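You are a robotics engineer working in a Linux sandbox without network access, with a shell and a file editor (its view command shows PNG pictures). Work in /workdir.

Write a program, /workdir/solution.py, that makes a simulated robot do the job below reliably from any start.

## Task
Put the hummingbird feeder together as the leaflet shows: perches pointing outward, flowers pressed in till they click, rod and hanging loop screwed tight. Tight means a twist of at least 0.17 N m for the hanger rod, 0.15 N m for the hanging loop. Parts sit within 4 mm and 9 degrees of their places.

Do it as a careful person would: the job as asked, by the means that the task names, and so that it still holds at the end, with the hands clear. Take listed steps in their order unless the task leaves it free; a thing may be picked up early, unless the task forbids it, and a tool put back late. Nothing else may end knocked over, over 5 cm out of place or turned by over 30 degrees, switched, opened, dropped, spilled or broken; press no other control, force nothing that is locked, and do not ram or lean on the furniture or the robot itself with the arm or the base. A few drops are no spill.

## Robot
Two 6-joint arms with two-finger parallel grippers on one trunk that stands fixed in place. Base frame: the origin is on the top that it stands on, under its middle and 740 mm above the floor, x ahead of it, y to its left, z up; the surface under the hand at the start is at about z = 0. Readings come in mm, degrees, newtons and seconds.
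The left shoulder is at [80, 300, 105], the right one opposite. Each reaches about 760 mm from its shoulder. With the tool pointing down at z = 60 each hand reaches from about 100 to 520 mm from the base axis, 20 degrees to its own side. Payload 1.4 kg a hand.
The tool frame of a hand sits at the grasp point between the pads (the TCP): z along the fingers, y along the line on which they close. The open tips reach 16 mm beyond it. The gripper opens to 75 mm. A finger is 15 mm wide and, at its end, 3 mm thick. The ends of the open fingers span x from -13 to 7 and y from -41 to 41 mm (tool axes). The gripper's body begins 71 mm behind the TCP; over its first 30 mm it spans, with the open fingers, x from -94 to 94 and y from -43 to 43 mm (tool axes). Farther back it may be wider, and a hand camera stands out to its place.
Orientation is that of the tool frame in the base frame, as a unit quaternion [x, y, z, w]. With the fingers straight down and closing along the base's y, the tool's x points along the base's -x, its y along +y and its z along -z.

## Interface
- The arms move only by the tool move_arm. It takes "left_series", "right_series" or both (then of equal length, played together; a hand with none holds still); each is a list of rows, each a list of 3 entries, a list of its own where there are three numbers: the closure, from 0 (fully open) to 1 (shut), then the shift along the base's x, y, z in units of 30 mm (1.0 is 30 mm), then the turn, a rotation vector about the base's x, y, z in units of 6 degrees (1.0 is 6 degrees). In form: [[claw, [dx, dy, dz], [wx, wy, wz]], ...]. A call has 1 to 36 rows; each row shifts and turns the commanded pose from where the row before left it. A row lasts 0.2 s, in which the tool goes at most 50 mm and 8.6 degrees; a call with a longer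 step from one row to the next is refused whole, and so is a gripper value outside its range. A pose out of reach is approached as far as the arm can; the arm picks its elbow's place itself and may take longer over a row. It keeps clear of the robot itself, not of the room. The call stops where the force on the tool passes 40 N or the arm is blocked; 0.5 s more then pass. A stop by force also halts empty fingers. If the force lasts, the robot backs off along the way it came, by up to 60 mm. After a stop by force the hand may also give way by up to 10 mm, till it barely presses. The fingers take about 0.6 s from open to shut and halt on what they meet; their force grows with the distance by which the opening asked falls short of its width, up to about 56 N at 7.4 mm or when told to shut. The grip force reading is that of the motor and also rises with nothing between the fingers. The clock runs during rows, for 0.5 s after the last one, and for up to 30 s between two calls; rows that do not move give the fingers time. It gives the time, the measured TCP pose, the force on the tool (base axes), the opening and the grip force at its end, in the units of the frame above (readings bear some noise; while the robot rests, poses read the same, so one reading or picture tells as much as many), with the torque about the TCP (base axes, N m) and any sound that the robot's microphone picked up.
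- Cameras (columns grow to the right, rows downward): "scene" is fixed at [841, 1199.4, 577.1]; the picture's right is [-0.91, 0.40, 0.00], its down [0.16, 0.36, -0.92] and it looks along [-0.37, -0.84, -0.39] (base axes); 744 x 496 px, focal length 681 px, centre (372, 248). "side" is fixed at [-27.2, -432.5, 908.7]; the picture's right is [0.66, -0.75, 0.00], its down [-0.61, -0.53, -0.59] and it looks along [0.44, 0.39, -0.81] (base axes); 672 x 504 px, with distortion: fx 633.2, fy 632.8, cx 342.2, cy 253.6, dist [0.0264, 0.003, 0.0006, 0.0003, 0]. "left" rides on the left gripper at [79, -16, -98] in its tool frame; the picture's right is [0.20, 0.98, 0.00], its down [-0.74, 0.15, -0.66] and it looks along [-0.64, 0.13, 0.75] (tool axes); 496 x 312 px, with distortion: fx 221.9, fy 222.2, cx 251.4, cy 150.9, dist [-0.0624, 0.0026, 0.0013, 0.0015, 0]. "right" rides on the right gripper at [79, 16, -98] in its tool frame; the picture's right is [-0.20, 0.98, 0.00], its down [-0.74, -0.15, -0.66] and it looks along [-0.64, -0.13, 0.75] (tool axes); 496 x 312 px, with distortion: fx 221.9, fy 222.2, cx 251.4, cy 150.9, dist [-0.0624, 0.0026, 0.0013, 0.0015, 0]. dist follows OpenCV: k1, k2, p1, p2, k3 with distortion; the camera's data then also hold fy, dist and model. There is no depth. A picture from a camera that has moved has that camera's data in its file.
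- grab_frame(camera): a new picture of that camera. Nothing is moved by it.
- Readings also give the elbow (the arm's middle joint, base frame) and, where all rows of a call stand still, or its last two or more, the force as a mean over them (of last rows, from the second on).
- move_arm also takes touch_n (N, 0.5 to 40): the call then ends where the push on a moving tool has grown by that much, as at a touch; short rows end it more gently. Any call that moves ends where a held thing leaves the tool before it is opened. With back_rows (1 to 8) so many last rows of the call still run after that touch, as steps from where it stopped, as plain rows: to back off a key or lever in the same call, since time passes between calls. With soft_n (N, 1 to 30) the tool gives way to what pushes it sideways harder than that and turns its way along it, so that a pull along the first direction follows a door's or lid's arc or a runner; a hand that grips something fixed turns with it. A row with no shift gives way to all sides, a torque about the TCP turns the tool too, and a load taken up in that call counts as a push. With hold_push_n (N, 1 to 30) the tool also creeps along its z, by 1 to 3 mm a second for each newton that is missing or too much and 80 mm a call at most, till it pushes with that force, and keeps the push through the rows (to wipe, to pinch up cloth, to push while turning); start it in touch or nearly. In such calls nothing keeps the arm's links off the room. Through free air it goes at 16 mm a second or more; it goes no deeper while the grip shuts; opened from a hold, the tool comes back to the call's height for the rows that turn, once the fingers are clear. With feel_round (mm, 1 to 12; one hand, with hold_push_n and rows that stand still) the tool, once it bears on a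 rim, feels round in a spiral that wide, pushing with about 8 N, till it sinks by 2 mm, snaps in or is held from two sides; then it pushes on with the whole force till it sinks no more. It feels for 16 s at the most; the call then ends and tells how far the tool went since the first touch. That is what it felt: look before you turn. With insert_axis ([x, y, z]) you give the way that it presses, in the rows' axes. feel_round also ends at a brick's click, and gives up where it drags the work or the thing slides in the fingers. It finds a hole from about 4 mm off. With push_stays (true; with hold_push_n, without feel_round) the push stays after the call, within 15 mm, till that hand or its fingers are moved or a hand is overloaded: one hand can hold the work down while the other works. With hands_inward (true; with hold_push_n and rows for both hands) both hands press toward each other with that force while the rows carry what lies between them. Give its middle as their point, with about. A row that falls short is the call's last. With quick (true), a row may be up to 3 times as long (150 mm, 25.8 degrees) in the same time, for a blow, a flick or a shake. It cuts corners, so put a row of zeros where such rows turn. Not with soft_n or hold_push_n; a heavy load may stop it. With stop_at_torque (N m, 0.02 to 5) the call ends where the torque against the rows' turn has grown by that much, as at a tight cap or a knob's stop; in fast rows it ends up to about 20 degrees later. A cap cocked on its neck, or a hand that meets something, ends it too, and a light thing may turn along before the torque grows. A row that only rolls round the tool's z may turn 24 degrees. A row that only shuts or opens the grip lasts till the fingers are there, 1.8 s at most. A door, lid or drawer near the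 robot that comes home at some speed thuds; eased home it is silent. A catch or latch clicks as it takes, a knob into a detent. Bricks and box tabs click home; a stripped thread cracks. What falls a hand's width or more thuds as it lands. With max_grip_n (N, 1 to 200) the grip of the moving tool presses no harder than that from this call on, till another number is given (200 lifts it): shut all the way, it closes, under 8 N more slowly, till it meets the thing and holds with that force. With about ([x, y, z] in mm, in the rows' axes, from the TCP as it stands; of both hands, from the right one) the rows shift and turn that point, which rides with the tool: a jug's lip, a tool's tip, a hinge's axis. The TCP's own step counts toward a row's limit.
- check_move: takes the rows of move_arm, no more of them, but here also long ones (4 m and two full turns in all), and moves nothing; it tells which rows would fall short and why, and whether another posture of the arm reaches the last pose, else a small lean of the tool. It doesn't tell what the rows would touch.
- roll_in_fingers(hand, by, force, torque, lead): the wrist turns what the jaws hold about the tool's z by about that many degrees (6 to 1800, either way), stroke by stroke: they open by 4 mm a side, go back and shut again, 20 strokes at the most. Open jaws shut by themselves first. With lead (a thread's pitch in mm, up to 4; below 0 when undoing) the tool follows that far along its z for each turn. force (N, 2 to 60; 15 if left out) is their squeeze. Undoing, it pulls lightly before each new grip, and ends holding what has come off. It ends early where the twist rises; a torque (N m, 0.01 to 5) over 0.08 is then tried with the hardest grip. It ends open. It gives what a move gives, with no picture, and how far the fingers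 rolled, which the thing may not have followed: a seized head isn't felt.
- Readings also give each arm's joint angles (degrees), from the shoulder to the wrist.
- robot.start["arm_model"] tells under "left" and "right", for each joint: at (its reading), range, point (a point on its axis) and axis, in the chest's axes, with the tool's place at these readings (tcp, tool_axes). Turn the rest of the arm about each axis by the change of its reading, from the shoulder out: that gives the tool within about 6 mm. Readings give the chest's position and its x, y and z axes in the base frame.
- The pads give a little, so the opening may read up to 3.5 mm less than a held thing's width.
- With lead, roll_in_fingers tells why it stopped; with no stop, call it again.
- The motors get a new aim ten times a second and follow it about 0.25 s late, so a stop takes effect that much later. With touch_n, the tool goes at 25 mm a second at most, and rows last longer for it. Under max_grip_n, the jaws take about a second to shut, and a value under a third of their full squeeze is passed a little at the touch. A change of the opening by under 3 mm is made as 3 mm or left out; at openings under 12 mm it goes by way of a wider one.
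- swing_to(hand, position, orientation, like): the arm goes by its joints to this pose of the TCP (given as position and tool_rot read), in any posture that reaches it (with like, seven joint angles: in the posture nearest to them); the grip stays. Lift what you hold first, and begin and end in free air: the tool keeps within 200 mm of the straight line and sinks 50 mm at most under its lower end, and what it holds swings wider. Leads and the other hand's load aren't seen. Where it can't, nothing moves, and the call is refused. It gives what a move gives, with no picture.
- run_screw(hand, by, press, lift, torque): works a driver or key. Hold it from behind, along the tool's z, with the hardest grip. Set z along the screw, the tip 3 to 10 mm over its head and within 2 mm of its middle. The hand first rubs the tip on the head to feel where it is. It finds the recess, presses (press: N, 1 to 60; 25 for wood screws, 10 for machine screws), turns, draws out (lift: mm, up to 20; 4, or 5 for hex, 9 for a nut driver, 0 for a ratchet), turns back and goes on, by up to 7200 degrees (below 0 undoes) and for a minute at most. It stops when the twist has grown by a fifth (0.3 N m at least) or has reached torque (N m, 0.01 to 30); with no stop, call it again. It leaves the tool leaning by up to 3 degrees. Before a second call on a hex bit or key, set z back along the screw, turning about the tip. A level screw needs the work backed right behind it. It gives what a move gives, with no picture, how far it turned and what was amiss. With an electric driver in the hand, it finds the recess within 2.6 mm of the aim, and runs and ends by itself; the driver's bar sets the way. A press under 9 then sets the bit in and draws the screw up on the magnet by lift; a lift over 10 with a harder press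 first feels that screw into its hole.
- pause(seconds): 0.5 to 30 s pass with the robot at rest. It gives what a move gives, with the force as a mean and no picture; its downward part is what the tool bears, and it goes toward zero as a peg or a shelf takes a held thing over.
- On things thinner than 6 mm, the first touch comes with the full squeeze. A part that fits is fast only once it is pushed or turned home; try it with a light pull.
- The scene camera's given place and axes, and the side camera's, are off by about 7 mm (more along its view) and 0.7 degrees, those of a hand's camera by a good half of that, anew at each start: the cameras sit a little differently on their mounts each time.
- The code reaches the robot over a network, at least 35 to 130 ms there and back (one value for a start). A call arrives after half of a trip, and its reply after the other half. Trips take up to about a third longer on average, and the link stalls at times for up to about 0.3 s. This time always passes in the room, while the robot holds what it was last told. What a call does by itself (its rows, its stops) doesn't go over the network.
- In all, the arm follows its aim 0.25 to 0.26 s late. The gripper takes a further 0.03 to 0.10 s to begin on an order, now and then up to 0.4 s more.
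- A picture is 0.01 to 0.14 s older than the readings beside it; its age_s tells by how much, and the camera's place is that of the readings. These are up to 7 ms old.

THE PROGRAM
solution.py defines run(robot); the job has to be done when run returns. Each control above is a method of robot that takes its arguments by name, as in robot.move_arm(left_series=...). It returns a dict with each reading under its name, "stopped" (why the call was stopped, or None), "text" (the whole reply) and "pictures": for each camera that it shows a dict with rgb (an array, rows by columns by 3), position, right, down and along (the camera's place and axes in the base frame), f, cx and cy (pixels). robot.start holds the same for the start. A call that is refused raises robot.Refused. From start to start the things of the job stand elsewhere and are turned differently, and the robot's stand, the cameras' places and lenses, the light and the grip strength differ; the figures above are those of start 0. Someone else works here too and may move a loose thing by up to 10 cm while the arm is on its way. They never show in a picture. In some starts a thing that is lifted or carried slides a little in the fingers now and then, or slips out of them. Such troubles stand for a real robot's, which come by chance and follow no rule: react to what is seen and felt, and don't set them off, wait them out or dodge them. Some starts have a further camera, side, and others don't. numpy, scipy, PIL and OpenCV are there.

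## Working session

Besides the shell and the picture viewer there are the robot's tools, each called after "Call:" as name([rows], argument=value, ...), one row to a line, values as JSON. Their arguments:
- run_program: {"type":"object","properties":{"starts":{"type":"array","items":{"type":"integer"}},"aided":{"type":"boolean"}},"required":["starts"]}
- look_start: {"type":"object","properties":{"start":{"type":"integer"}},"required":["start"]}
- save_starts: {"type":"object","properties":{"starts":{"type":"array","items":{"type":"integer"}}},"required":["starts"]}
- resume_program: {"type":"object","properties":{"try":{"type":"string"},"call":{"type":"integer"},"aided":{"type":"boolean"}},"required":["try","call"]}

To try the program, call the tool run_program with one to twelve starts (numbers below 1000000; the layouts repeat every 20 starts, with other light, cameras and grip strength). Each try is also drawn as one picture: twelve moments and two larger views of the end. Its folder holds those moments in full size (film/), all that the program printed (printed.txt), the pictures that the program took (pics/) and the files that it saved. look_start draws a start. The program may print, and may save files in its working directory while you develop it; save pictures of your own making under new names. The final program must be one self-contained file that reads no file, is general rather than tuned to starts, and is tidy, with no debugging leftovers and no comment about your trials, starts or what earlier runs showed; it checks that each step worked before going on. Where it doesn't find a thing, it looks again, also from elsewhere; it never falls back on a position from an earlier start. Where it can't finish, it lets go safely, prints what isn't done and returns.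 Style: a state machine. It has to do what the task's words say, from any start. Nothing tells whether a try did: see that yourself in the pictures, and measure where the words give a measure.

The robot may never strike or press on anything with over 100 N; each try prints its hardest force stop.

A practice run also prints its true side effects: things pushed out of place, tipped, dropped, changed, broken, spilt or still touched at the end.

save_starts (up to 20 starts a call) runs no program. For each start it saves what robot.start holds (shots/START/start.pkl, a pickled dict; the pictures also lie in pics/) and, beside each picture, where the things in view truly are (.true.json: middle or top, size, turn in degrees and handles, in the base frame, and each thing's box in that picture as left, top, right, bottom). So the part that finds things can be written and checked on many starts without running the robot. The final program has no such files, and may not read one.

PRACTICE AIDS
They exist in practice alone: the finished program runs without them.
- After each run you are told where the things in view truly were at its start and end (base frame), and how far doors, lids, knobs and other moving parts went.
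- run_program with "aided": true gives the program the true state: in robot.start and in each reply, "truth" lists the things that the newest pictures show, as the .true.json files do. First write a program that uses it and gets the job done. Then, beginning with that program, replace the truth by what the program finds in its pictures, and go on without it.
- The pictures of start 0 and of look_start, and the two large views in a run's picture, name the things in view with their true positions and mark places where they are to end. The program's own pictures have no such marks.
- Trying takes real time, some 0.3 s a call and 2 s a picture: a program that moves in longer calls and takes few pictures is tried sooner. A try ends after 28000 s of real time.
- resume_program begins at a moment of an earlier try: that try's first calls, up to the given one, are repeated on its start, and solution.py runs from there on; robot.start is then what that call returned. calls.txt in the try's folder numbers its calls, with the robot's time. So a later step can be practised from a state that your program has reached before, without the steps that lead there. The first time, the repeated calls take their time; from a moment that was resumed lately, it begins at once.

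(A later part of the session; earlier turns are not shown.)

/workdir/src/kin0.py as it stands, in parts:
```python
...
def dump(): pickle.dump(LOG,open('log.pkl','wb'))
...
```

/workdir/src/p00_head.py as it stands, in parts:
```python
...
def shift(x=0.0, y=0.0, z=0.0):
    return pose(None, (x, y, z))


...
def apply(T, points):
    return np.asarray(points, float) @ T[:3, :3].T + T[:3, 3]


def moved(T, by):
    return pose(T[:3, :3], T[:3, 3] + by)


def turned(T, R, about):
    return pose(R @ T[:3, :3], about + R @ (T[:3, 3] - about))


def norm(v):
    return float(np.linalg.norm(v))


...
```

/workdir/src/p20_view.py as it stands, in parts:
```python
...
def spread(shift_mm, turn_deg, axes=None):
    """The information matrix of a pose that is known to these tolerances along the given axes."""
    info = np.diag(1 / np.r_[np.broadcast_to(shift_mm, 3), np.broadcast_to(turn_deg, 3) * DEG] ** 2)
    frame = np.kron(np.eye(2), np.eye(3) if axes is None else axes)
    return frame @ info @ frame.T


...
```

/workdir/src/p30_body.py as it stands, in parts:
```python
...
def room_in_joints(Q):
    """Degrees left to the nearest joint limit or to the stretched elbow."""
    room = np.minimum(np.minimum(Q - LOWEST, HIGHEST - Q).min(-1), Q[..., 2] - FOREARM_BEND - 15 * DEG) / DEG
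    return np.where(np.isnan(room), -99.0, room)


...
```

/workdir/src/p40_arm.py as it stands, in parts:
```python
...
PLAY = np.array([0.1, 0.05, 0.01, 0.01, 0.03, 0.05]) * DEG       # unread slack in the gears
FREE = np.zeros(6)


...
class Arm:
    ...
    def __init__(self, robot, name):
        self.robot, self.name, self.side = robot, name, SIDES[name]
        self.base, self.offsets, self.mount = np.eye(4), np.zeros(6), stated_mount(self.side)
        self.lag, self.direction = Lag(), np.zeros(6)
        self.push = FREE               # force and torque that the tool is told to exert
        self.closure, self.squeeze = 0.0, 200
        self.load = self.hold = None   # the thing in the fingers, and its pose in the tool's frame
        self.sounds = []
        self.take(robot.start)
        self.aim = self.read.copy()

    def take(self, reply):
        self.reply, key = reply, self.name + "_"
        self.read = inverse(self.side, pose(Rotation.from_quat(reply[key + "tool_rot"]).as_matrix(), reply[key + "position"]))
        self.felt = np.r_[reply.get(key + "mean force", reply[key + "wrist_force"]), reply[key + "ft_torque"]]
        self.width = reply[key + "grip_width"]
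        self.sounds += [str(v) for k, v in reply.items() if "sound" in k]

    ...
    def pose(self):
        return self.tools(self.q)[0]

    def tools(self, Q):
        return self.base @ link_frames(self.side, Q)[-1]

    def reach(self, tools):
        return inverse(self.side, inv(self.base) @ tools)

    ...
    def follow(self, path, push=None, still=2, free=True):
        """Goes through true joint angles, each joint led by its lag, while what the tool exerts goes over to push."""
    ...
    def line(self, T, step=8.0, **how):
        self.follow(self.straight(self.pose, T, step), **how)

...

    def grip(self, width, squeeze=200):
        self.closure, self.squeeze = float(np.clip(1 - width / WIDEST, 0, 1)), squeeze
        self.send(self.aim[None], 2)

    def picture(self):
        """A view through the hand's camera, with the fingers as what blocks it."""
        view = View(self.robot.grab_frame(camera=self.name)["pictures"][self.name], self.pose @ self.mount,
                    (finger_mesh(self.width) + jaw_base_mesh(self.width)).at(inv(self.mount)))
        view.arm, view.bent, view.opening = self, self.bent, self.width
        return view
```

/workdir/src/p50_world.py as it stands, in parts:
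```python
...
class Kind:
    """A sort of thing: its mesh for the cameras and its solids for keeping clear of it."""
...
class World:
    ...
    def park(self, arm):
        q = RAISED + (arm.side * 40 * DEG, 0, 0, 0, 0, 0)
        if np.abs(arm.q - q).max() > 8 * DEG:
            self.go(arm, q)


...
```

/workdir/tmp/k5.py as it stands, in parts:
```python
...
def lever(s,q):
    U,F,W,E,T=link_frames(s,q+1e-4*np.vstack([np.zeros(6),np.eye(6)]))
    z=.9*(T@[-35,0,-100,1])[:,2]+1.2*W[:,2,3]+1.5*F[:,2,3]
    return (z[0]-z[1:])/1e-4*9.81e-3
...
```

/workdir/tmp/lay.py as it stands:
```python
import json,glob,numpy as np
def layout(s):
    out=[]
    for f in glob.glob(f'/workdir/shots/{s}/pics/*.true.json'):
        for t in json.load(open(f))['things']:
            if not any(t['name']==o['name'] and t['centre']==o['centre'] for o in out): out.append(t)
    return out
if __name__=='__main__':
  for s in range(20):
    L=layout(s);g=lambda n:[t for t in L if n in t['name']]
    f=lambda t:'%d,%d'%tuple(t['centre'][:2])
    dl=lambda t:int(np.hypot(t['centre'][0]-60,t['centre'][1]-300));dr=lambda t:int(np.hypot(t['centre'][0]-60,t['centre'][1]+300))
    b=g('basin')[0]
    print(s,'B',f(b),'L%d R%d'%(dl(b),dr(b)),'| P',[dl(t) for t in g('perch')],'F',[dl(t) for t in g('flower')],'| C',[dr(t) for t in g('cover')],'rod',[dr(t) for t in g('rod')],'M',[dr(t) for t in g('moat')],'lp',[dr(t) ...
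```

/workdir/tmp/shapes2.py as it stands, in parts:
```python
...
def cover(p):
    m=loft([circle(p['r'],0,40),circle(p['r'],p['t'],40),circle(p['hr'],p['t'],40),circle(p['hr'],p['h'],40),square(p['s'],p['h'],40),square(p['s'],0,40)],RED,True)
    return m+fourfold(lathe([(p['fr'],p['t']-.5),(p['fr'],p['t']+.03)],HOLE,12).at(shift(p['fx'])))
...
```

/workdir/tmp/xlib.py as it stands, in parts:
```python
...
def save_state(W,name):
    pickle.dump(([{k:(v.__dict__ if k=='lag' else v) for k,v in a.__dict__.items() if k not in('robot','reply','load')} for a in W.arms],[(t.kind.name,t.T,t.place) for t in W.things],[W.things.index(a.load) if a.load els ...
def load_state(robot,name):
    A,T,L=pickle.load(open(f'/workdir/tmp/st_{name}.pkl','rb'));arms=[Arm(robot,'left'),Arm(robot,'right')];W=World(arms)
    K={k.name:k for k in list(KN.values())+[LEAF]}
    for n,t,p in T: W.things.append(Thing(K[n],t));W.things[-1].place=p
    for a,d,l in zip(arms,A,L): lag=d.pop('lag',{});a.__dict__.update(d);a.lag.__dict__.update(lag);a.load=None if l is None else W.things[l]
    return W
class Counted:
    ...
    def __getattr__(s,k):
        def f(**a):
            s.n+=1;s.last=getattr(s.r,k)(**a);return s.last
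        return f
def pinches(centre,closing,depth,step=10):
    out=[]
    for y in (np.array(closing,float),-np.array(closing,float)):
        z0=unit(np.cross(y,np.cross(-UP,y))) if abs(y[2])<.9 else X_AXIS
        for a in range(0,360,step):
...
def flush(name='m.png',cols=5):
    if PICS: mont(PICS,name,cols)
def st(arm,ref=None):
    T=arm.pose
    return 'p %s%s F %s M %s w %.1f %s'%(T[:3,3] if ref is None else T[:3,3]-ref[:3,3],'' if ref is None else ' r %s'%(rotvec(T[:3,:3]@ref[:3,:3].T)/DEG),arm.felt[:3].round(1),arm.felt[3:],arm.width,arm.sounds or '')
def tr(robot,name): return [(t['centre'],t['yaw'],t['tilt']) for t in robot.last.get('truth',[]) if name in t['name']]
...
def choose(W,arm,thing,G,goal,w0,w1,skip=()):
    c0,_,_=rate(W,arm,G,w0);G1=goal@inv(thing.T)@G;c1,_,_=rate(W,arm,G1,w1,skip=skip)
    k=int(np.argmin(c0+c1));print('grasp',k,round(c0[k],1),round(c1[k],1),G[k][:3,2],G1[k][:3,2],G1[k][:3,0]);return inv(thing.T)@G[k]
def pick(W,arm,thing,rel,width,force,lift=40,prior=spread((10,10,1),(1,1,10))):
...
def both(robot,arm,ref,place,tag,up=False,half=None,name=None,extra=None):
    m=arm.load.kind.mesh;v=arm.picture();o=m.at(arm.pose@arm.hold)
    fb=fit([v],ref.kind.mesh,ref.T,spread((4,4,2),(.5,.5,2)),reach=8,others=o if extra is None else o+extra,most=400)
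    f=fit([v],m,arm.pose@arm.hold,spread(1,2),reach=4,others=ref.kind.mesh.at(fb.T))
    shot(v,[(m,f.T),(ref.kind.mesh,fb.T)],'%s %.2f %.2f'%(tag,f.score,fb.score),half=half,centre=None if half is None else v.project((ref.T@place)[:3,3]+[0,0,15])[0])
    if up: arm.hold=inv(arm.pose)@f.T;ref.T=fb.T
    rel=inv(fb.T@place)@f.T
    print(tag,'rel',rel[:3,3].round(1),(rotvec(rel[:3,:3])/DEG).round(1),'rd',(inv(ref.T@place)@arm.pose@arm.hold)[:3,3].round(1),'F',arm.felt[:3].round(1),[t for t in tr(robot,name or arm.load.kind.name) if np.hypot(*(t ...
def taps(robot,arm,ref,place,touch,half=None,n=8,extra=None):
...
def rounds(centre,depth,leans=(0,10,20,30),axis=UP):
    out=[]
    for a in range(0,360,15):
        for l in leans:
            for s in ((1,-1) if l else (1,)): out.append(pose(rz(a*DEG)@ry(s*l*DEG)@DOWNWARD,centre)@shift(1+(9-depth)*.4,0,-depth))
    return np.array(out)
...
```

Call:
resume_program(try="018_start6", call=123, aided=true)

```text
start 6: the program ran to its end; ended at 316 s after 42 calls; force stops 0; side effects: none; picture: runs/022_start6/film.png
truly, at the start (base frame, mm): feeder basin middle [300.0, -100.0, 34.0], turned -179.0 degrees; feeder cover middle [298.0, -327.0, 10.0], turned 166.0 degrees; bird perch middle [161.0, 143.0, 6.0], turned -176.0 degrees; bird perch middle [290.0, 375.0, 6.0], turned 138.0 degrees; bird perch middle [488.0, 157.0, 6.0], turned 40.0 degrees; bird perch middle [286.0, 261.0, 6.0], turned 100.0 degrees; ant moat middle [502.0, -250.0, 10.0], turned 60.0 degrees; feeding flower middle [485.0, 4.0, 11.0], turned 46.0 degrees; feeding flower middle [401.0, 48.0, 11.0], turned -66.0 degrees; feeding flower middle [497.0, 304.0, 11.0], turned -63.0 degrees; feeding flower middle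 [310.0, 87.0, 11.0], turned -53.0 degrees; hanger rod middle [470.0, -310.0, 66.0], turned -90.0 degrees; hanging loop middle [546.0, -397.0, 8.0], turned -120.0 degrees; leaflet middle [658.0, 2.0, 133.0], turned -89.0 degrees
truly, at the end (base frame, mm): feeder basin middle [301.0, -100.0, 34.0], turned -179.0 degrees; feeder cover middle [300.0, -101.0, 44.0], turned -178.0 degrees; bird perch middle [161.0, 143.0, 6.0], turned -176.0 degrees; bird perch middle [290.0, 375.0, 6.0], turned 138.0 degrees; bird perch middle [488.0, 157.0, 6.0], turned 40.0 degrees; bird perch middle [299.0, 0.0, 24.0], turned 91.0 degrees; ant moat middle [502.0, -250.0, 10.0], turned 60.0 degrees; feeding flower middle [485.0, 4.0, 11.0], turned 46.0 degrees; feeding flower middle [401.0, 48.0, 11.0], turned -66.0 degrees; feeding flower middle [497.0, 304.0, 11.0], turned -63.0 degrees; feeding flower middle [299.0, -51.0, 40.0], turned -71.0 degrees; hanger rod middle [470.0, -310.0, 66.0], turned -90.0 degrees; hanging loop middle [546.0, -397.0, 8.0], turned -120.0 degrees
grasp 3 0.3 1.3 [ 0.  0. -1.] [ 0. -0. -1.] [-0.79 -0.61  0.  ]
d [-1.08  0.19  0.29  0.43  0.19  0.29]
grip p [-1.89 -0.36  3.51] r [-0.38  0.21  0.26] F [-0.2  1.   7.3] M [ 0.09  0.   -0.06] w 29.3  51.8
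hold [-0.14  1.41 -0.27 -0.28 -1.03 -0.76] [-0.01  0.05 -1.77]
h rel [ 1.2  2.  18. ] [ 0.2 -1.5  1. ] rd [ 1.2  2.  18. ] F [-2.7  3.1 -1.8] [([301.0, -51.0, 58.0], -70.0, 2)] 
[ 297.48 -100.24   35.9 ] [296.58 -50.14  29.76] [([300.0, -101.0, 44.0], -179.0, 0)]
0 rel [-0.2  0.1  3.8] [ 0.5  0.7 -1.7] rd [-0.4  0.2  3.1] F [ 1.8 -2.1  1. ] [([298.0, -51.0, 42.0], -71.0, 1)] 
calls 13
z4 rel [-0. -0.  4.] [ 0.3  0.9 -1.4] rd [-0.4  0.4  2.8] F [ 2.  -2.4  0.2] [([298.0, -51.0, 42.0], -71.0, 1)] 
z0 rel [ 0.1 -0.   2.5] [ 0.5  0.1 -1.6] rd [-0.2 -0.4  1.4] F [ 2.6 -3.1  2.7] [([298.0, -51.0, 41.0], -71.0, 1)] 
z-2 rel [0.4 0.2 2.2] [ 0.7 -0.3 -1.9] rd [ 0.2 -0.2  1.2] F [-0.1  0.2  3.4] [([298.0, -51.0, 41.0], -71.0, 1)] 
n4 rel [0.3 0.2 2.2] [ 0.6  0.1 -1.7] rd [ 0.1 -0.   1.4] F [-3.   3.4  4.5] [([299.0, -51.0, 41.0], -71.0, 1)] 
n8 rel [-0.1  0.5  1.2] [ 1.1  0.4 -1.6] rd [0.  0.  0.3] F [ 1.7 -0.6 13.3] [([299.0, -51.0, 40.0], -71.0, 0)] 
n12 rel [-0.2  0.5  1. ] [ 0.9  0.8 -1.4] rd [ 0.3 -0.7  0.7] F [-1.5  1.3 14.2] [([299.0, -51.0, 40.0], -71.0, 0)] 
n16 rel [-0.2  0.6  0.9] [ 1.1  0.6 -1.8] rd [ 0.7 -1.6  0.7] F [-2.5  1.8 17.7] [([299.0, -51.0, 40.0], -71.0, 0)] 
n20 rel [-0.1  0.8  0.8] [ 1.1  0.4 -2. ] rd [-0.8 -0.8 -0.1] F [-0.6 -1.  23.4] [([299.0, -51.0, 40.0], -71.0, 0)] 
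n24 rel [-0.1  0.7  0.9] [ 1.   0.4 -2.1] rd [ 0.6 -0.9  1.3] F [-2.8  1.9 24.7] [([299.0, -51.0, 40.0], -71.0, 0)] 
n28 rel [-0.1  0.7  0.9] [ 1.1  0.4 -1.9] rd [-1.4 -1.7 -4. ] F [-1.7 -0.9 28.9] [([299.0, -51.0, 40.0], -71.0, 0)] 
off rel [-0.4  0.9  0.5] [ 1.2  0.6 -1.4] rd [-0.9  1.  -0.1] F [-1.2  0.8 -0.8] [([299.0, -51.0, 40.0], -71.0, 0)] 
pull rel [-0.2  0.8  0.8] [ 1.3  0.3 -1.9] rd [-1.1  0.1  1.8] F [-1.8  2.6 -2.1] [([299.0, -51.0, 42.0], -71.0, 0)] 
[-1.01 -0.03  0.41] [([485.0, 4.0, 11.0], 46.0, 0), ([401.0, 48.0, 11.0], -66.0, 0), ([497.0, 304.0, 11.0], -63.0, 0), ([299.0, -51.0, 40.0], -71.0, 0)]
calls 42
```

```bash
cd /workdir && ls runs/022_start6; grep -ril "click" runs/022_start6 | head; tail -30 runs/022_start6/calls.txt | cut -c1-200
```

```text
calls.txt
film
film.png
m.png
pics
printed.txt
solution.py
136 280.7 s grab_frame
137 282.0 s move_arm
138 282.2 s grab_frame
139 283.7 s move_arm
140 283.8 s grab_frame
141 285.4 s move_arm
142 285.5 s grab_frame
143 287.4 s move_arm
144 287.6 s grab_frame
145 289.5 s move_arm
146 289.6 s grab_frame
147 291.2 s move_arm
148 291.3 s grab_frame
149 293.0 s move_arm
150 293.1 s grab_frame
151 295.1 s move_arm
152 295.2 s grab_frame
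153 296.9 s move_arm
154 297.1 s grab_frame
155 299.0 s move_arm
156 299.1 s grab_frame
157 301.6 s move_arm
158 301.8 s grab_frame
159 303.5 s move_arm
160 303.6 s grab_frame
161 305.3 s move_arm
162 306.8 s move_arm
163 309.3 s move_arm
164 309.5 s grab_frame
165 315.4 s move_arm
```

```bash
cd /workdir && python - <<'EOF'
s=open('tmp/xlib.py').read()
s=s.replace("s.n+=1;s.last=getattr(s.r,k)(**a);return s.last","""s.n+=1;s.last=getattr(s.r,k)(**a)
            for key,val in s.last.items():
                if key not in s.start and key not in('stopped','text') and 'mean force' not in key and k!='check_move': print('KEY',key,str(val)[:150])
            for w in ('click','crack','thud'):
                if w in s.last.get('text',''): t=s.last['text'];i=t.index(w);print('TEXT',repr(t[max(0,i-60):i+60]))
            return s.last""")
open('tmp/xlib.py','w').write(s)
EOF
cat > solution.py <<'EOF'
import sys;sys.path.insert(0,'/workdir/tmp')
from xlib import *
def run(robot):
    robot=Counted(robot)
    W=load_state(robot,'f1');L,R=W.arms;B=W.all(BASIN)[0];C=W.all(COVER)[0];F=L.load
    goal=L.pose@L.hold;goal[2,3]-=3.8
    L.line(moved(goal,[0,0,-1])@inv(L.hold),2.5,free=False)
    for n in (4,7,10,13,16):
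        L.line(moved(goal,[0,0,-1])@inv(L.hold),.7,push=np.r_[0,0,-n,0,0,0.]);print(n,L.felt[:3],L.sounds)
    L.line(moved(goal,[0,0,0])@inv(L.hold),.7,push=FREE,free=False)
    L.grip(48);F.T=goal;L.load=None;L.line(moved(L.pose,[0,0,50]));W.park(L)
    D=W.all(ROD)[0];place=shift(0,0,67.3);B.T=pose(B.T[:3,:3],(300.5,-100.3,0))
    G=D.T@rounds((0,0,73.2),8);place=pose(B.T[:3,:3].T@rz(.6)@D.T[:3,:3],(0,0,67.3))
    rel=choose(W,R,D,G,B.T@place,36,30)
    pick(W,R,D,rel,36,40,lift=35,prior=spread((10,10,1),(1,1,1)))
    W.go(R,moved(B.T@place,[0,0,12])@inv(R.hold))
    cm=COVER.mesh.at(inv(B.T)@pose(B.T[:3,:3],B.T[:3,3]+[0,0,RIM_Z]))
    K=Kind('basin',BASIN.mesh+cm,BASIN.solids);B.kind=K
    both(robot,R,B,place,'h',True,70,'rod');print(B.T[:3,3],tr(robot,'basin'));B.kind=BASIN
    print('calls',robot.n);save_state(W,'r1');B.kind=K
    goal=taps(robot,R,B,place,0,70,n=5);B.kind=BASIN
    print('calls',robot.n);save_state(W,'r2')
    flush()
EOF
```

```text
(no output)
```

Call:
resume_program(try="022_start6", call=136, aided=true)

```text
start 6: the program ran to its end; ended at 341 s after 35 calls; force stops 0; side effects: hb rod is still touched; picture: runs/023_start6/film.png
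truly, at the start (base frame, mm): feeder basin middle [300.0, -100.0, 34.0], turned -179.0 degrees; feeder cover middle [298.0, -327.0, 10.0], turned 166.0 degrees; bird perch middle [161.0, 143.0, 6.0], turned -176.0 degrees; bird perch middle [290.0, 375.0, 6.0], turned 138.0 degrees; bird perch middle [488.0, 157.0, 6.0], turned 40.0 degrees; bird perch middle [286.0, 261.0, 6.0], turned 100.0 degrees; ant moat middle [502.0, -250.0, 10.0], turned 60.0 degrees; feeding flower middle [485.0, 4.0, 11.0], turned 46.0 degrees; feeding flower middle [401.0, 48.0, 11.0], turned -66.0 degrees; feeding flower middle [497.0, 304.0, 11.0], turned -63.0 degrees; feeding flower middle [310.0, 87.0, 11.0], turned -53.0 degrees; hanger rod middle [470.0, -310.0, 66.0], turned -90.0 degrees; hanging loop middle [546.0, -397.0, 8.0], turned -120.0 degrees; leaflet middle [658.0, 2.0, 133.0], turned -89.0 degrees
truly, at the end (base frame, mm): feeder basin middle [301.0, -100.0, 34.0], turned -179.0 degrees; feeder cover middle [300.0, -101.0, 44.0], turned -178.0 degrees; bird perch middle [161.0, 143.0, 6.0], turned -176.0 degrees; bird perch middle [290.0, 375.0, 6.0], turned 138.0 degrees; bird perch middle [488.0, 157.0, 6.0], turned 40.0 degrees; bird perch middle [299.0, 0.0, 24.0], turned 91.0 degrees; ant moat middle [502.0, -250.0, 10.0], turned 60.0 degrees; feeding flower middle [485.0, 4.0, 11.0], turned 46.0 degrees; feeding flower middle [401.0, 48.0, 11.0], turned -66.0 degrees; feeding flower middle [497.0, 304.0, 11.0], turned -63.0 degrees; feeding flower middle [299.0, -51.0, 40.0], turned -71.0 degrees; hanger rod middle [296.0, -103.0, 116.0], turned -55.0 degrees; hanging loop middle [546.0, -397.0, 8.0], turned -120.0 degrees; leaflet middle [658.0, 2.0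, 133.0], turned -89.0 degrees
 -30.0]
16 [-1.6   0.82 19.51] []
KEY left joints allow a turn about the tool's z of [210.0, -30.0]
KEY left joints allow a turn about the tool's z of [210.0, -30.0]
KEY left joints allow a turn about the tool's z of [0.0, -30.0]
KEY left joints allow a turn about the tool's z of [120.0, -130.0]
grasp 46 0.5 0.5 [ 0.34 -0.   -0.94] [ 0.28  0.19 -0.94] [-0.78 -0.53 -0.34]
KEY right joints allow a turn about the tool's z of [130.0, -120.0]
KEY right joints allow a turn about the tool's z of [120.0, -120.0]
d [-0.61  0.82  0.23  0.18 -0.06  0.32]
KEY right joints allow a turn about the tool's z of [120.0, -120.0]
KEY right joints allow a turn about the tool's z of [120.0, -120.0]
KEY right joints allow a turn about the tool's z of [120.0, -120.0]
grip p [-0.37 -1.17  0.02] r [-0.09 -0.21 -0.29] F [-1.9 -0.   1.9] M [ 0.02  0.01 -0.01] w 17.1  34.8
KEY right joints allow a turn about the tool's z of [120.0, -120.0]
hold [-0.16 -1.12 -0.24 -0.21 -0.    0.09] [-3.81 -0.17 -2.16]
KEY right joints allow a turn about the tool's z of [120.0, -130.0]
h rel [-0.3 -2.8 10.3] [ 0.2 -0.4 -0.8] rd [-0.3 -2.8 10.3] F [ 0.2 -0.2  0.3] [([298.0, -102.0, 131.0], -56.0, 1)] 
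[298.49 -99.63   0.93] [([300.0, -100.0, 34.0], -179.0, 0)]
calls 20
KEY right joints allow a turn about the tool's z of [120.0, -120.0]
KEY right joints allow a turn about the tool's z of [120.0, -120.0]
0 rel [ 0.7 -2.9  0.5] [-0.4 -0.1  0.4] rd [ 0.8 -2.6  0.3] F [0.7 1.8 4.1] [([298.0, -102.0, 121.0], -55.0, 1)] 
KEY right joints allow a turn about the tool's z of [120.0, -120.0]
KEY right joints allow a turn about the tool's z of [120.0, -130.0]
1 rel [ 0.7 -2.7  0.6] [-1.6 -0.2  0.1] rd [-0.  -0.6  0.4] F [1.1 0.6 3.9] [([299.0, -102.0, 121.0], -55.0, 2)] 
KEY right joints allow a turn about the tool's z of [120.0, -120.0]
KEY right joints allow a turn about the tool's z of [120.0, -120.0]
2 rel [ 1.1 -0.3  0.4] [-3.8 -0.8 -0.8] rd [-0.2  3.9  0.4] F [1.3 1.  4.5] [([301.0, -100.0, 121.0], -55.0, 6)] 
KEY right joints allow a turn about the tool's z of [120.0, -120.0]
KEY right joints allow a turn about the tool's z of [120.0, -120.0]
3 rel [2.7 5.8 1.2] [-1.7 -1.9 -0.5] rd [-0.7  7.4  1.3] F [1.5 0.8 5.1] [([302.0, -100.0, 122.0], -55.0, 12)] 
KEY right joints allow a turn about the tool's z of [120.0, -120.0]
KEY right joints allow a turn about the tool's z of [120.0, -130.0]
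4 rel [ 1.8 -2.8 -5.4] [-3.2 -2.1  0.2] rd [-0.8 -0.2 -5.7] F [2.  0.9 0.3] [([296.0, -103.0, 116.0], -55.0, 14)] 
calls 35
```

```bash
cd /workdir && grep -v "joints allow" runs/023_start6/printed.txt | head -14; sed -i "s/and 'mean force' not in key/and 'mean force' not in key and 'joints allow' not in key/" tmp/xlib.py
```

```text
KEY heard snap
4 [ 1.95 -1.66  9.38] []
7 [ 1.91 -0.98 12.1 ] []
10 [-1.29  1.34 13.58] []
13 [ 0.83 -1.15 18.12] []
16 [-1.6   0.82 19.51] []
grasp 46 0.5 0.5 [ 0.34 -0.   -0.94] [ 0.28  0.19 -0.94] [-0.78 -0.53 -0.34]
d [-0.61  0.82  0.23  0.18 -0.06  0.32]
grip p [-0.37 -1.17  0.02] r [-0.09 -0.21 -0.29] F [-1.9 -0.   1.9] M [ 0.02  0.01 -0.01] w 17.1  34.8
hold [-0.16 -1.12 -0.24 -0.21 -0.    0.09] [-3.81 -0.17 -2.16]
h rel [-0.3 -2.8 10.3] [ 0.2 -0.4 -0.8] rd [-0.3 -2.8 10.3] F [ 0.2 -0.2  0.3] [([298.0, -102.0, 131.0], -56.0, 1)] 
[298.49 -99.63   0.93] [([300.0, -100.0, 34.0], -179.0, 0)]
calls 20
0 rel [ 0.7 -2.9  0.5] [-0.4 -0.1  0.4] rd [ 0.8 -2.6  0.3] F [0.7 1.8 4.1] [([298.0, -102.0, 121.0], -55.0, 1)] 
```

View /workdir/runs/023_start6/m.png

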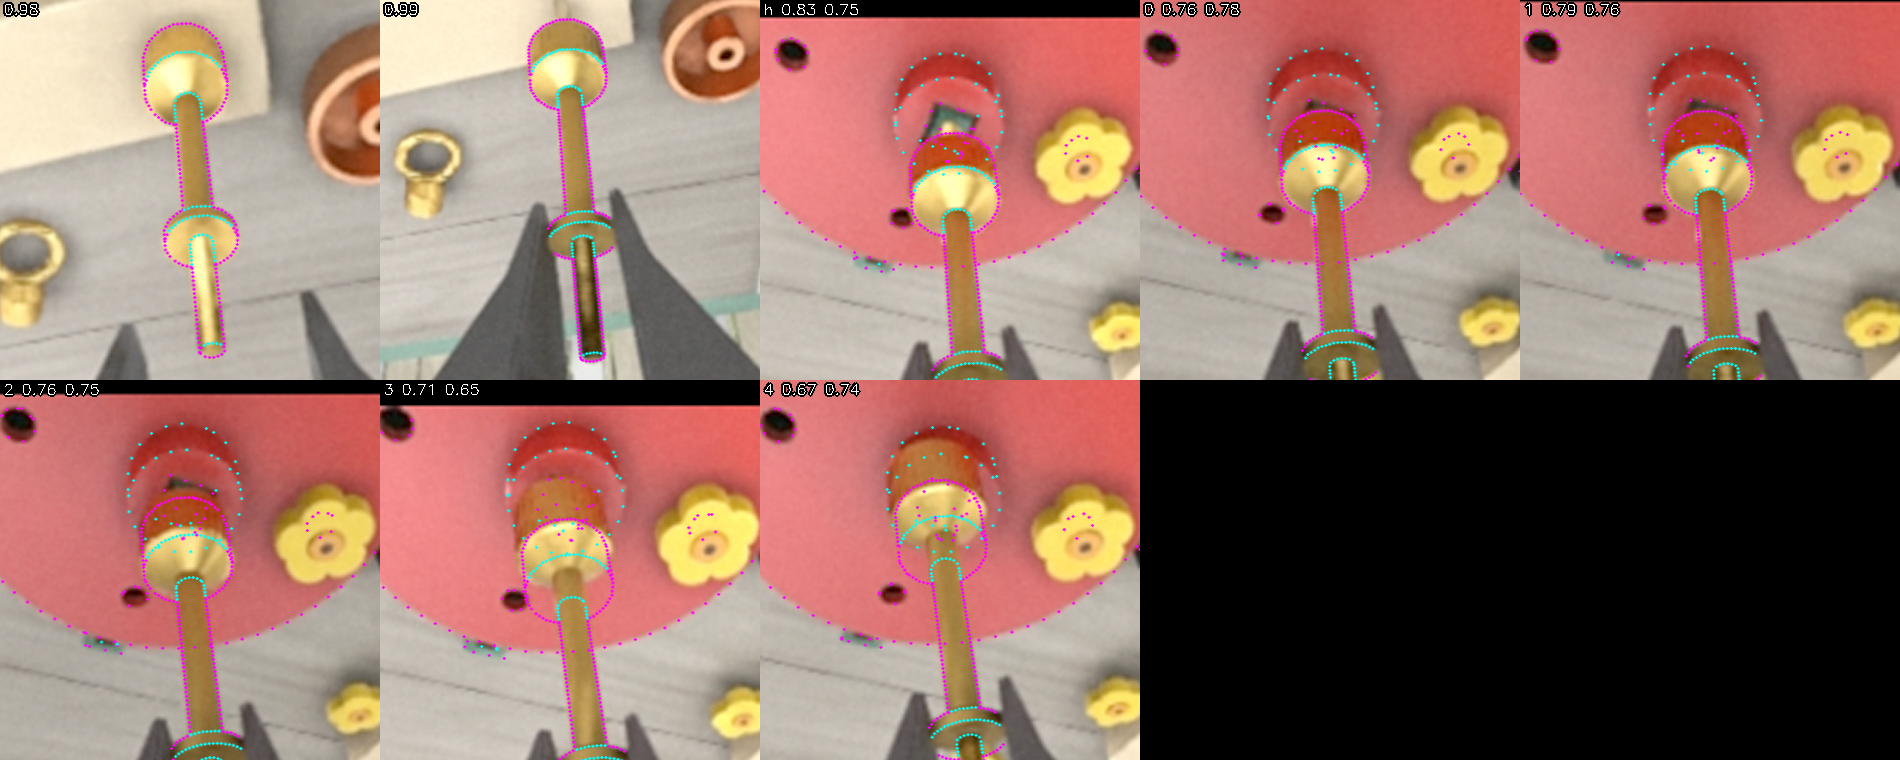

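```bash
cd /workdir
python - <<'EOF'
s=open('src/p40_arm.py').read()
s=s.replace('''self.sounds += [str(v) for k, v in reply.items() if "sound" in k]''','''self.heard += " " + str(reply.get("heard", ""))''').replace("self.sounds = []",'self.heard = ""')
s=s.replace('''    def grip(self''','''    def lever(self, q, tip):
        """How a point of the tool moves for a radian of each joint."""
        points = self.tools(q + 1e-4 * np.vstack([np.zeros(6), np.eye(6)])) @ np.r_[tip, 1]
        return (points[1:, :3] - points[0, :3]).T / 1e-4

    def hover(self, T, tip, height=3.5, tolerance=0.45):
        """Stops where a nod of the shoulder alone brings the tool's tip to where pose T has it.

        The joints stick on small corrections, so every attempt is a fresh run-up."""
        target, lead = apply(T, tip), np.zeros(3)
        J = self.lever(self.reach(T), tip)
        signs = np.array([1, 1, 1, -1, -np.sign(J[:, 0] @ J[:, 4]) or 1, 1])
        run_up = signs * RUN_UP
        run_up[1] += max(J[2] @ run_up + 5, 0) / -J[2, 1]
        for attempt in range(9):
            q = self.reach(moved(T, lead)) + NOD * height / J[2, 1]
            self.follow(q - np.outer([1, 1, 0.6, 0.3, 0.1, 0], run_up))
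            miss = apply(self.pose, tip) - target
            miss -= J[:, 1] * miss[2] / J[2, 1]
            if DEBUG: print('   hover', miss[:2], round((apply(self.pose, tip) - target)[2], 1))
            if norm(miss) < tolerance + 0.06 * attempt:
                break
            lead -= miss / (attempt + 2)

    def nod(self, tip, height):
        """Lowers the tool's tip to a height by the shoulder alone."""
        turn = (height - apply(self.pose, tip)[2]) / self.lever(self.q, tip)[2, 1]
        self.follow(self.q + np.outer(np.linspace(0, turn, 5)[1:], NOD), free=False)

    def grip(self''')
s=s.replace("FREE = np.zeros(6)\n","RUN_UP = np.array([1.2, 1.2, 1.2, 1.8, 1.8, 1.8]) * DEG\nFREE, NOD = np.zeros(6), np.eye(6)[1]\nDEBUG = True\n")
open('src/p40_arm.py','w').write(s)
s=open('tmp/xlib.py').read()
s=s.replace("arm.sounds or ''","arm.heard.strip()").replace("and 'joints allow' not in key","and 'joints allow' not in key and key!='heard'")
s+='''
def taps2(robot,arm,ref,place,touch,half=None,n=5,extra=None,name=None):
    for k in range(n):
        goal=moved(ref.T@place,[0,0,touch]);tip=arm.hold[:3,3]
        arm.hover(goal@inv(arm.hold),tip)
        rel=both(robot,arm,ref,place,'h%d'%k,half=half,extra=extra,name=name)
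        arm.nod(tip,goal[2,3]-4.5)
        rel=both(robot,arm,ref,place,k,up=True,half=half,extra=extra,name=name)
        if rel[2,3]<touch-1.8: break
    return ref.T@place
'''
s=s.replace("o=m.at(arm.pose@arm.hold)\n","o=m.at(arm.pose@arm.hold)\n").replace("fb=fit([v],ref.kind.mesh,ref.T,spread((4,4,2),(.5,.5,2))","fb=fit([v],ref.kind.mesh,ref.T,spread((4,4,1),(.5,.5,2))")
open('tmp/xlib.py','w').write(s)
EOF
grep -n "move_arm" runs/023_start6/calls.txt | sed -n '/14[0-9] /p' | head -12
cat > solution.py <<'EOF'
import sys;sys.path.insert(0,'/workdir/tmp')
from xlib import *
def run(robot):
    robot=Counted(robot)
    W=load_state(robot,'f2');L,R=W.arms;B=W.all(BASIN)[0];C=W.all(COVER)[0]
    D=W.all(ROD)[0];B.T=pose(B.T[:3,:3],(300.5,-100.3,0))
    G=D.T@rounds((0,0,85),7);place=pose(B.T[:3,:3].T@rz(.6)@D.T[:3,:3],(0,0,67.3))
    rel=choose(W,R,D,G,B.T@place,30,20)
    pick(W,R,D,rel,30,50,lift=35,prior=spread((10,10,1),(1,1,1)))
    W.go(R,moved(B.T@place,[0,0,16])@inv(R.hold))
    cm=COVER.mesh.at(inv(B.T)@pose(B.T[:3,:3],B.T[:3,3]+[0,0,RIM_Z]))
    K=Kind('basin',BASIN.mesh+cm,BASIN.solids);B.kind=K
    both(robot,R,B,place,'h',True,70,'rod');print(B.T[:3,3],tr(robot,'basin'));B.kind=BASIN
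    print('calls',robot.n);save_state(W,'r1');B.kind=K
    goal=taps2(robot,R,B,place,0,70,n=4);B.kind=BASIN
    print('calls',robot.n);save_state(W,'r2')
    flush()
EOF
```

```text
140:140 288.0 s move_arm
141:141 289.9 s move_arm
142:142 291.7 s move_arm
143:143 293.4 s move_arm
144:144 294.8 s move_arm
145:145 297.3 s move_arm
146:146 303.2 s move_arm
147:147 304.7 s move_arm
148:148 310.6 s move_arm
```

Call:
resume_program(try="022_start6", call=165, aided=true)

```text
start 6: the program ran to its end; ended at 345 s after 17 calls; force stops 0; side effects: hb rod is still touched; picture: runs/024_start6/film.png
truly, at the start (base frame, mm): feeder basin middle [300.0, -100.0, 34.0], turned -179.0 degrees; feeder cover middle [298.0, -327.0, 10.0], turned 166.0 degrees; bird perch middle [161.0, 143.0, 6.0], turned -176.0 degrees; bird perch middle [290.0, 375.0, 6.0], turned 138.0 degrees; bird perch middle [488.0, 157.0, 6.0], turned 40.0 degrees; bird perch middle [286.0, 261.0, 6.0], turned 100.0 degrees; ant moat middle [502.0, -250.0, 10.0], turned 60.0 degrees; feeding flower middle [485.0, 4.0, 11.0], turned 46.0 degrees; feeding flower middle [401.0, 48.0, 11.0], turned -66.0 degrees; feeding flower middle [497.0, 304.0, 11.0], turned -63.0 degrees; feeding flower middle [310.0, 87.0, 11.0], turned -53.0 degrees; hanger rod middle [470.0, -310.0, 66.0], turned -90.0 degrees; hanging loop middle [546.0, -397.0, 8.0], turned -120.0 degrees; leaflet middle [658.0, 2.0, 133.0], turned -89.0 degrees
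truly, at the end (base frame, mm): feeder basin middle [301.0, -100.0, 34.0], turned -179.0 degrees; feeder cover middle [300.0, -101.0, 44.0], turned -178.0 degrees; bird perch middle [161.0, 143.0, 6.0], turned -176.0 degrees; bird perch middle [290.0, 375.0, 6.0], turned 138.0 degrees; bird perch middle [488.0, 157.0, 6.0], turned 40.0 degrees; bird perch middle [299.0, 0.0, 24.0], turned 91.0 degrees; ant moat middle [502.0, -250.0, 10.0], turned 60.0 degrees; feeding flower middle [485.0, 4.0, 11.0], turned 46.0 degrees; feeding flower middle [401.0, 48.0, 11.0], turned -66.0 degrees; feeding flower middle [497.0, 304.0, 11.0], turned -63.0 degrees; feeding flower middle [299.0, -51.0, 40.0], turned -71.0 degrees; hanger rod middle [300.0, -100.0, 117.0], turned -57.0 degrees; hanging loop middle [546.0, -397.0, 8.0], turned -120.0 degrees; leaflet middle [658.0, 2.0, 133.0], turned -89.0 degrees
grasp 46 0.7 0.7 [ 0.34 -0.   -0.94] [ 0.28  0.19 -0.94] [-0.78 -0.53 -0.34]
KEY taken 
d [-0.36  0.39 -0.15  0.08 -0.08  0.06]
grip p [ 0.92 -0.19  3.19] r [ 0.24 -0.43  0.02] F [0.7 0.  3.5] M [ 0.04  0.02 -0.02] w 4.6  51.8
KEY taken 
hold [-1.38  0.05 -0.41 -0.95  0.84 -1.46] [-3.78 -0.04 -2.48]
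KEY taken 
h rel [ 1.7 -1.3 14.5] [-0.2  0.1 -0.8] rd [ 1.7 -1.3 14.5] F [ 0.2 -0.4  0.1] [([300.0, -103.0, 135.0], -58.0, 0)] 
[298.28 -99.87   1.14] [([301.0, -100.0, 34.0], -179.0, 0)]
calls 10
   hover [-1.71 -1.17] 3.6
   hover [-0.02 -0.94] 3.2
   hover [0.65 0.23] 2.8
   hover [-0.04  0.3 ] 3.1
KEY taken 
h0 rel [-0.6  0.6  2.7] [ 0.5  0.  -0.1] rd [-0.4  0.5  3.1] F [ 0.3 -0.4  0.3] [([299.0, -100.0, 124.0], -57.0, 0)] 
KEY taken 
0 rel [-0.2  0.6 -3.2] [-0.3 -0.4  0.3] rd [-0.2  0.6 -3.2] F [-0.8 -0.4 -1. ] [([300.0, -100.0, 117.0], -57.0, 1)] 
calls 17
```

```bash
cd /workdir && sed -i "s/and key!='heard'/and key not in('heard','taken')/" tmp/xlib.py && cat >> tmp/xlib.py <<'EOF'
def arc(arm,T,axis_pt,a0,a1,dz=0,step=8.):
    n=int(abs(a1-a0)/step)+1
    return arm.reach(np.array([moved(turned(T,rz((a0+(a1-a0)*(k+1)/n)*DEG),axis_pt),[0,0,dz*(k+1)/n]) for k in range(n)]))
def span(arm,T,axis_pt,room=5):
    a=np.arange(-180,181,5);Q=arm.reach(np.array([turned(T,rz(x*DEG),axis_pt) for x in a]));ok=room_in_joints(Q)>room
    i=j=36
    while i>0 and ok[i-1]: i-=1
    while j<72 and ok[j+1]: j+=1
    return a[i],a[j]
EOF
cat > solution.py <<'EOF'
import sys;sys.path.insert(0,'/workdir/tmp')
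from xlib import *
def run(robot):
    robot=Counted(robot)
    W=load_state(robot,'r2');L,R=W.arms;B=W.all(BASIN)[0];D=R.load
    def rep(tag,ref=None): print(tag,'z %.1f'%(R.pose@R.hold)[2,3],'xy',(R.pose@R.hold)[:2,3].round(1),'F',R.felt[:3].round(1),'M',R.felt[3:],'w',R.width,tr(robot,'rod'),tr(robot,'basin')[0][1:2] if tr(robot,'basin') else '',R.heard.strip())
    T=R.pose
    R.line(moved(T,[0,0,-11]),1.5,free=False);R.picture();rep('down')
    T=R.pose;ax=apply(T@R.hold,(0,0,85));lo,hi=span(R,T,ax);print('span',lo,hi)
    lo,hi=max(lo,-80),min(hi,80);at=0
    for k in range(8):
        dz=R.pose[2,3]-T[2,3];T=moved(T,[0,0,dz])
        R.follow(arc(R,T,ax,at,lo,-1.0),push=np.r_[0,0,-3.,0,0,0],free=False);R.picture();rep('s%d'%k)
        R.push=FREE;R.grip(22);rep(' open')
        R.follow(arc(R,T,ax,lo,hi));R.grip(0,20);rep(' shut');at=hi
    print('calls',robot.n);save_state(W,'r3')
EOF
```

```text
(no output)
```

Call:
resume_program(try="024_start6", call=182, aided=true)

```text
start 6: the program ran to its end; ended at 460 s after 42 calls; force stops 0; side effects: hb rod is still touched; picture: runs/025_start6/film.png
truly, at the start (base frame, mm): feeder basin middle [300.0, -100.0, 34.0], turned -179.0 degrees; feeder cover middle [298.0, -327.0, 10.0], turned 166.0 degrees; bird perch middle [161.0, 143.0, 6.0], turned -176.0 degrees; bird perch middle [290.0, 375.0, 6.0], turned 138.0 degrees; bird perch middle [488.0, 157.0, 6.0], turned 40.0 degrees; bird perch middle [286.0, 261.0, 6.0], turned 100.0 degrees; ant moat middle [502.0, -250.0, 10.0], turned 60.0 degrees; feeding flower middle [485.0, 4.0, 11.0], turned 46.0 degrees; feeding flower middle [401.0, 48.0, 11.0], turned -66.0 degrees; feeding flower middle [497.0, 304.0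, 11.0], turned -63.0 degrees; feeding flower middle [310.0, 87.0, 11.0], turned -53.0 degrees; hanger rod middle [470.0, -310.0, 66.0], turned -90.0 degrees; hanging loop middle [546.0, -397.0, 8.0], turned -120.0 degrees; leaflet middle [658.0, 2.0, 133.0], turned -89.0 degrees
truly, at the end (base frame, mm): feeder basin middle [300.0, -100.0, 34.0], turned -179.0 degrees; feeder cover middle [300.0, -100.0, 44.0], turned -178.0 degrees; bird perch middle [161.0, 143.0, 6.0], turned -176.0 degrees; bird perch middle [290.0, 375.0, 6.0], turned 138.0 degrees; bird perch middle [488.0, 157.0, 6.0], turned 40.0 degrees; bird perch middle [299.0, 0.0, 24.0], turned 91.0 degrees; ant moat middle [502.0, -250.0, 10.0], turned 60.0 degrees; feeding flower middle [485.0, 4.0, 11.0], turned 46.0 degrees; feeding flower middle [401.0, 48.0, 11.0], turned -66.0 degrees; feeding flower middle [497.0, 304.0, 11.0], turned -63.0 degrees; feeding flower middle [299.0, -51.0, 40.0], turned -71.0 degrees; hanger rod middle [300.0, -100.0, 110.0], turned -113.0 degrees; hanging loop middle [546.0, -397.0, 8.0], turned -120.0 degrees; leaflet middle [658.0, 2.0, 133.0], turned -89.0 degrees
-179.0,) 
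 open z 57.0 xy [ 297.9 -100.3] F [-1.2 -1.7 -0.6] M [0.   0.   0.02] w 21.9 [([301.0, -100.0, 113.0], 77.0, 0)] (-179.0,) 
 shut z 62.0 xy [299.7 -99.3] F [-2.5 -1.1 -0.8] M [ 0.03 -0.03 -0.03] w 4.9 [([301.0, -100.0, 113.0], 77.0, 0)] (-179.0,) 
s2 z 61.7 xy [299.2 -99.2] F [-1.6 -2.5  0.9] M [0.1  0.02 0.06] w 4.9 [([300.0, -100.0, 112.0], -74.0, 0)] (-179.0,) 
 open z 59.4 xy [298.9 -99.2] F [-1.  -1.6 -0.3] M [-0.01 -0.03  0.02] w 21.9 [([301.0, -100.0, 112.0], -74.0, 0)] (-179.0,) 
 shut z 62.6 xy [299.7 -98.5] F [-1.4 -0.4 -0.5] M [-0.1   0.04  0.05] w 4.8 [([300.0, -100.0, 112.0], -74.0, 0)] (-179.0,) 
s3 z 62.0 xy [300.3 -99.5] F [-1.7 -2.6  1.6] M [0.16 0.04 0.07] w 4.8 [([300.0, -100.0, 112.0], 132.0, 0)] (-179.0,) 
 open z 58.1 xy [298.6 -99.6] F [-1.  -1.4 -0.4] M [0.05 0.01 0.  ] w 21.9 [([301.0, -100.0, 112.0], 132.0, 0)] (-179.0,) 
 shut z 63.5 xy [299.1 -98.1] F [-1.8 -0.3 -0.4] M [-0.07 -0.01 -0.01] w 4.9 [([300.0, -100.0, 112.0], 133.0, 0)] (-179.0,) 
s4 z 63.2 xy [ 300.7 -100.7] F [-1.2 -2.8  1.6] M [0.09 0.07 0.04] w 4.8 [([300.0, -100.0, 111.0], -19.0, 0)] (-179.0,) 
 open z 60.4 xy [ 300.6 -100.7] F [-0.7 -1.8 -0. ] M [-0.02 -0.04  0.02] w 21.9 [([300.0, -100.0, 111.0], -19.0, 0)] (-179.0,) 
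 shut z 64.7 xy [299.4 -98.2] F [-2.2 -1.  -0.8] M [ 0.01  0.05 -0.01] w 4.9 [([300.0, -100.0, 111.0], -19.0, 0)] (-179.0,) 
s5 z 64.4 xy [ 300.7 -100.5] F [-0.8 -3.2  1.4] M [0.1  0.01 0.05] w 4.8 [([300.0, -100.0, 111.0], -171.0, 0)] (-179.0,) 
 open z 61.9 xy [ 300.2 -100.6] F [-0.7 -1.7 -0.3] M [-0.01  0.01  0.02] w 21.9 [([300.0, -100.0, 111.0], -171.0, 0)] (-179.0,) 
 shut z 64.8 xy [299.1 -97.8] F [-1.7 -0.4 -0.4] M [-0.04 -0.05  0.03] w 4.9 [([300.0, -100.0, 111.0], -171.0, 0)] (-179.0,) 
s6 z 64.2 xy [ 301.  -100.6] F [-0.8 -3.   1. ] M [0.05 0.07 0.06] w 4.9 [([300.0, -100.0, 111.0], 38.0, 0)] (-179.0,) 
 open z 59.7 xy [ 298.4 -101.5] F [-0.9 -2.  -0.6] M [ 0.01 -0.01  0.02] w 21.9 [([300.0, -100.0, 111.0], 38.0, 0)] (-179.0,) 
 shut z 64.5 xy [299.3 -98.3] F [-1.7 -0.5 -0.5] M [ 0.01 -0.04 -0.02] w 4.9 [([300.0, -100.0, 111.0], 38.0, 0)] (-179.0,) 
s7 z 64.2 xy [ 300.5 -100.2] F [-1.1 -2.5  1.2] M [0.08 0.03 0.04] w 4.9 [([300.0, -100.0, 110.0], -113.0, 0)] (-179.0,) 
 open z 59.2 xy [ 298.3 -101.6] F [-1.1 -2.  -0.6] M [0.03 0.   0.08] w 21.9 [([300.0, -100.0, 110.0], -113.0, 0)] (-179.0,) 
 shut z 64.3 xy [299.3 -97.5] F [-2.2 -1.  -0.6] M [-0.01  0.02  0.01] w 4.9 [([300.0, -100.0, 110.0], -113.0, 0)] (-179.0,) 
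calls 42
```

```bash
cd /workdir && head -8 runs/025_start6/printed.txt | cut -c1-200; cat > solution.py <<'EOF'
import sys;sys.path.insert(0,'/workdir/tmp')
from xlib import *
def run(robot):
    robot=Counted(robot)
    W=load_state(robot,'r3');L,R=W.arms;B=W.all(BASIN)[0];D=R.load
    def rep(tag,ref=None): print(tag,'F',R.felt[:3].round(1),'M',R.felt[3:],'w',R.width,'lagf %.2f'%((R.aim-R.read)[5]/DEG),[(t[0][2],t[1]) for t in tr(robot,'rod')],tr(robot,'basin')[0][:2] if tr(robot,'basin') else '',R.heard.strip())
    R.grip(30)
    T=moved(R.pose,[0,0,-17]);ax=np.array([299.3,-99.5,0]);T=moved(T,np.r_[(ax-apply(T@R.hold,(0,0,85)))[:2],0])
    lo,hi=span(R,T,ax);print(lo,hi);T=turned(T,rz(-80*DEG),ax);lo,hi=-80,75
    R.line(turned(T,rz(hi*DEG),ax))
    for k in range(12):
        R.grip(0,15 if k<9 else 30)
        R.follow(arc(R,T,ax,hi,lo,-.3),free=False);R.picture();rep('s%d'%k)
        R.grip(30)
        R.follow(arc(R,T,ax,lo,hi));T=moved(T,[0,0,-.3])
    print('calls',robot.n);save_state(W,'r4');pickle.dump((T,ax),open('/workdir/tmp/r4x.pkl','wb'))
EOF
```

```text
down z 60.3 xy [300.2 -99.4] F [1.9 0.4 5.4] M [-0.08  0.23  0.01] w 4.6 [([300.0, -100.0, 113.0], -59.0, 0)] (-179.0,) 
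span -75 85
s0 z 60.5 xy [299.5 -99. ] F [-1.2 -2.4  1.4] M [0.03 0.07 0.06] w 4.6 [([300.0, -100.0, 113.0], -133.0, 0)] (-179.0,) 
 open z 56.9 xy [298.9 -99.7] F [-0.8 -1.8 -0.4] M [0.   0.02 0.01] w 21.5 [([301.0, -100.0, 113.0], -133.0, 0)] (-179.0,) 
 shut z 61.2 xy [300. -99.] F [-2.  -0.8 -0.6] M [-0.02  0.01 -0.03] w 4.9 [([300.0, -100.0, 113.0], -133.0, 0)] (-179.0,) 
s1 z 60.7 xy [299.5 -99. ] F [-1.4 -2.1  1.3] M [0.01 0.05 0.06] w 4.9 [([300.0, -100.0, 113.0], 77.0, 0)] (-179.0,) 
 open z 57.0 xy [ 297.9 -100.3] F [-1.2 -1.7 -0.6] M [0.   0.   0.02] w 21.9 [([301.0, -100.0, 113.0], 77.0, 0)] (-179.0,) 
 shut z 62.0 xy [299.7 -99.3] F [-2.5 -1.1 -0.8] M [ 0.03 -0.03 -0.03] w 4.9 [([301.0, -100.0, 113.0], 77.0, 0)] (-179.0,) 
```

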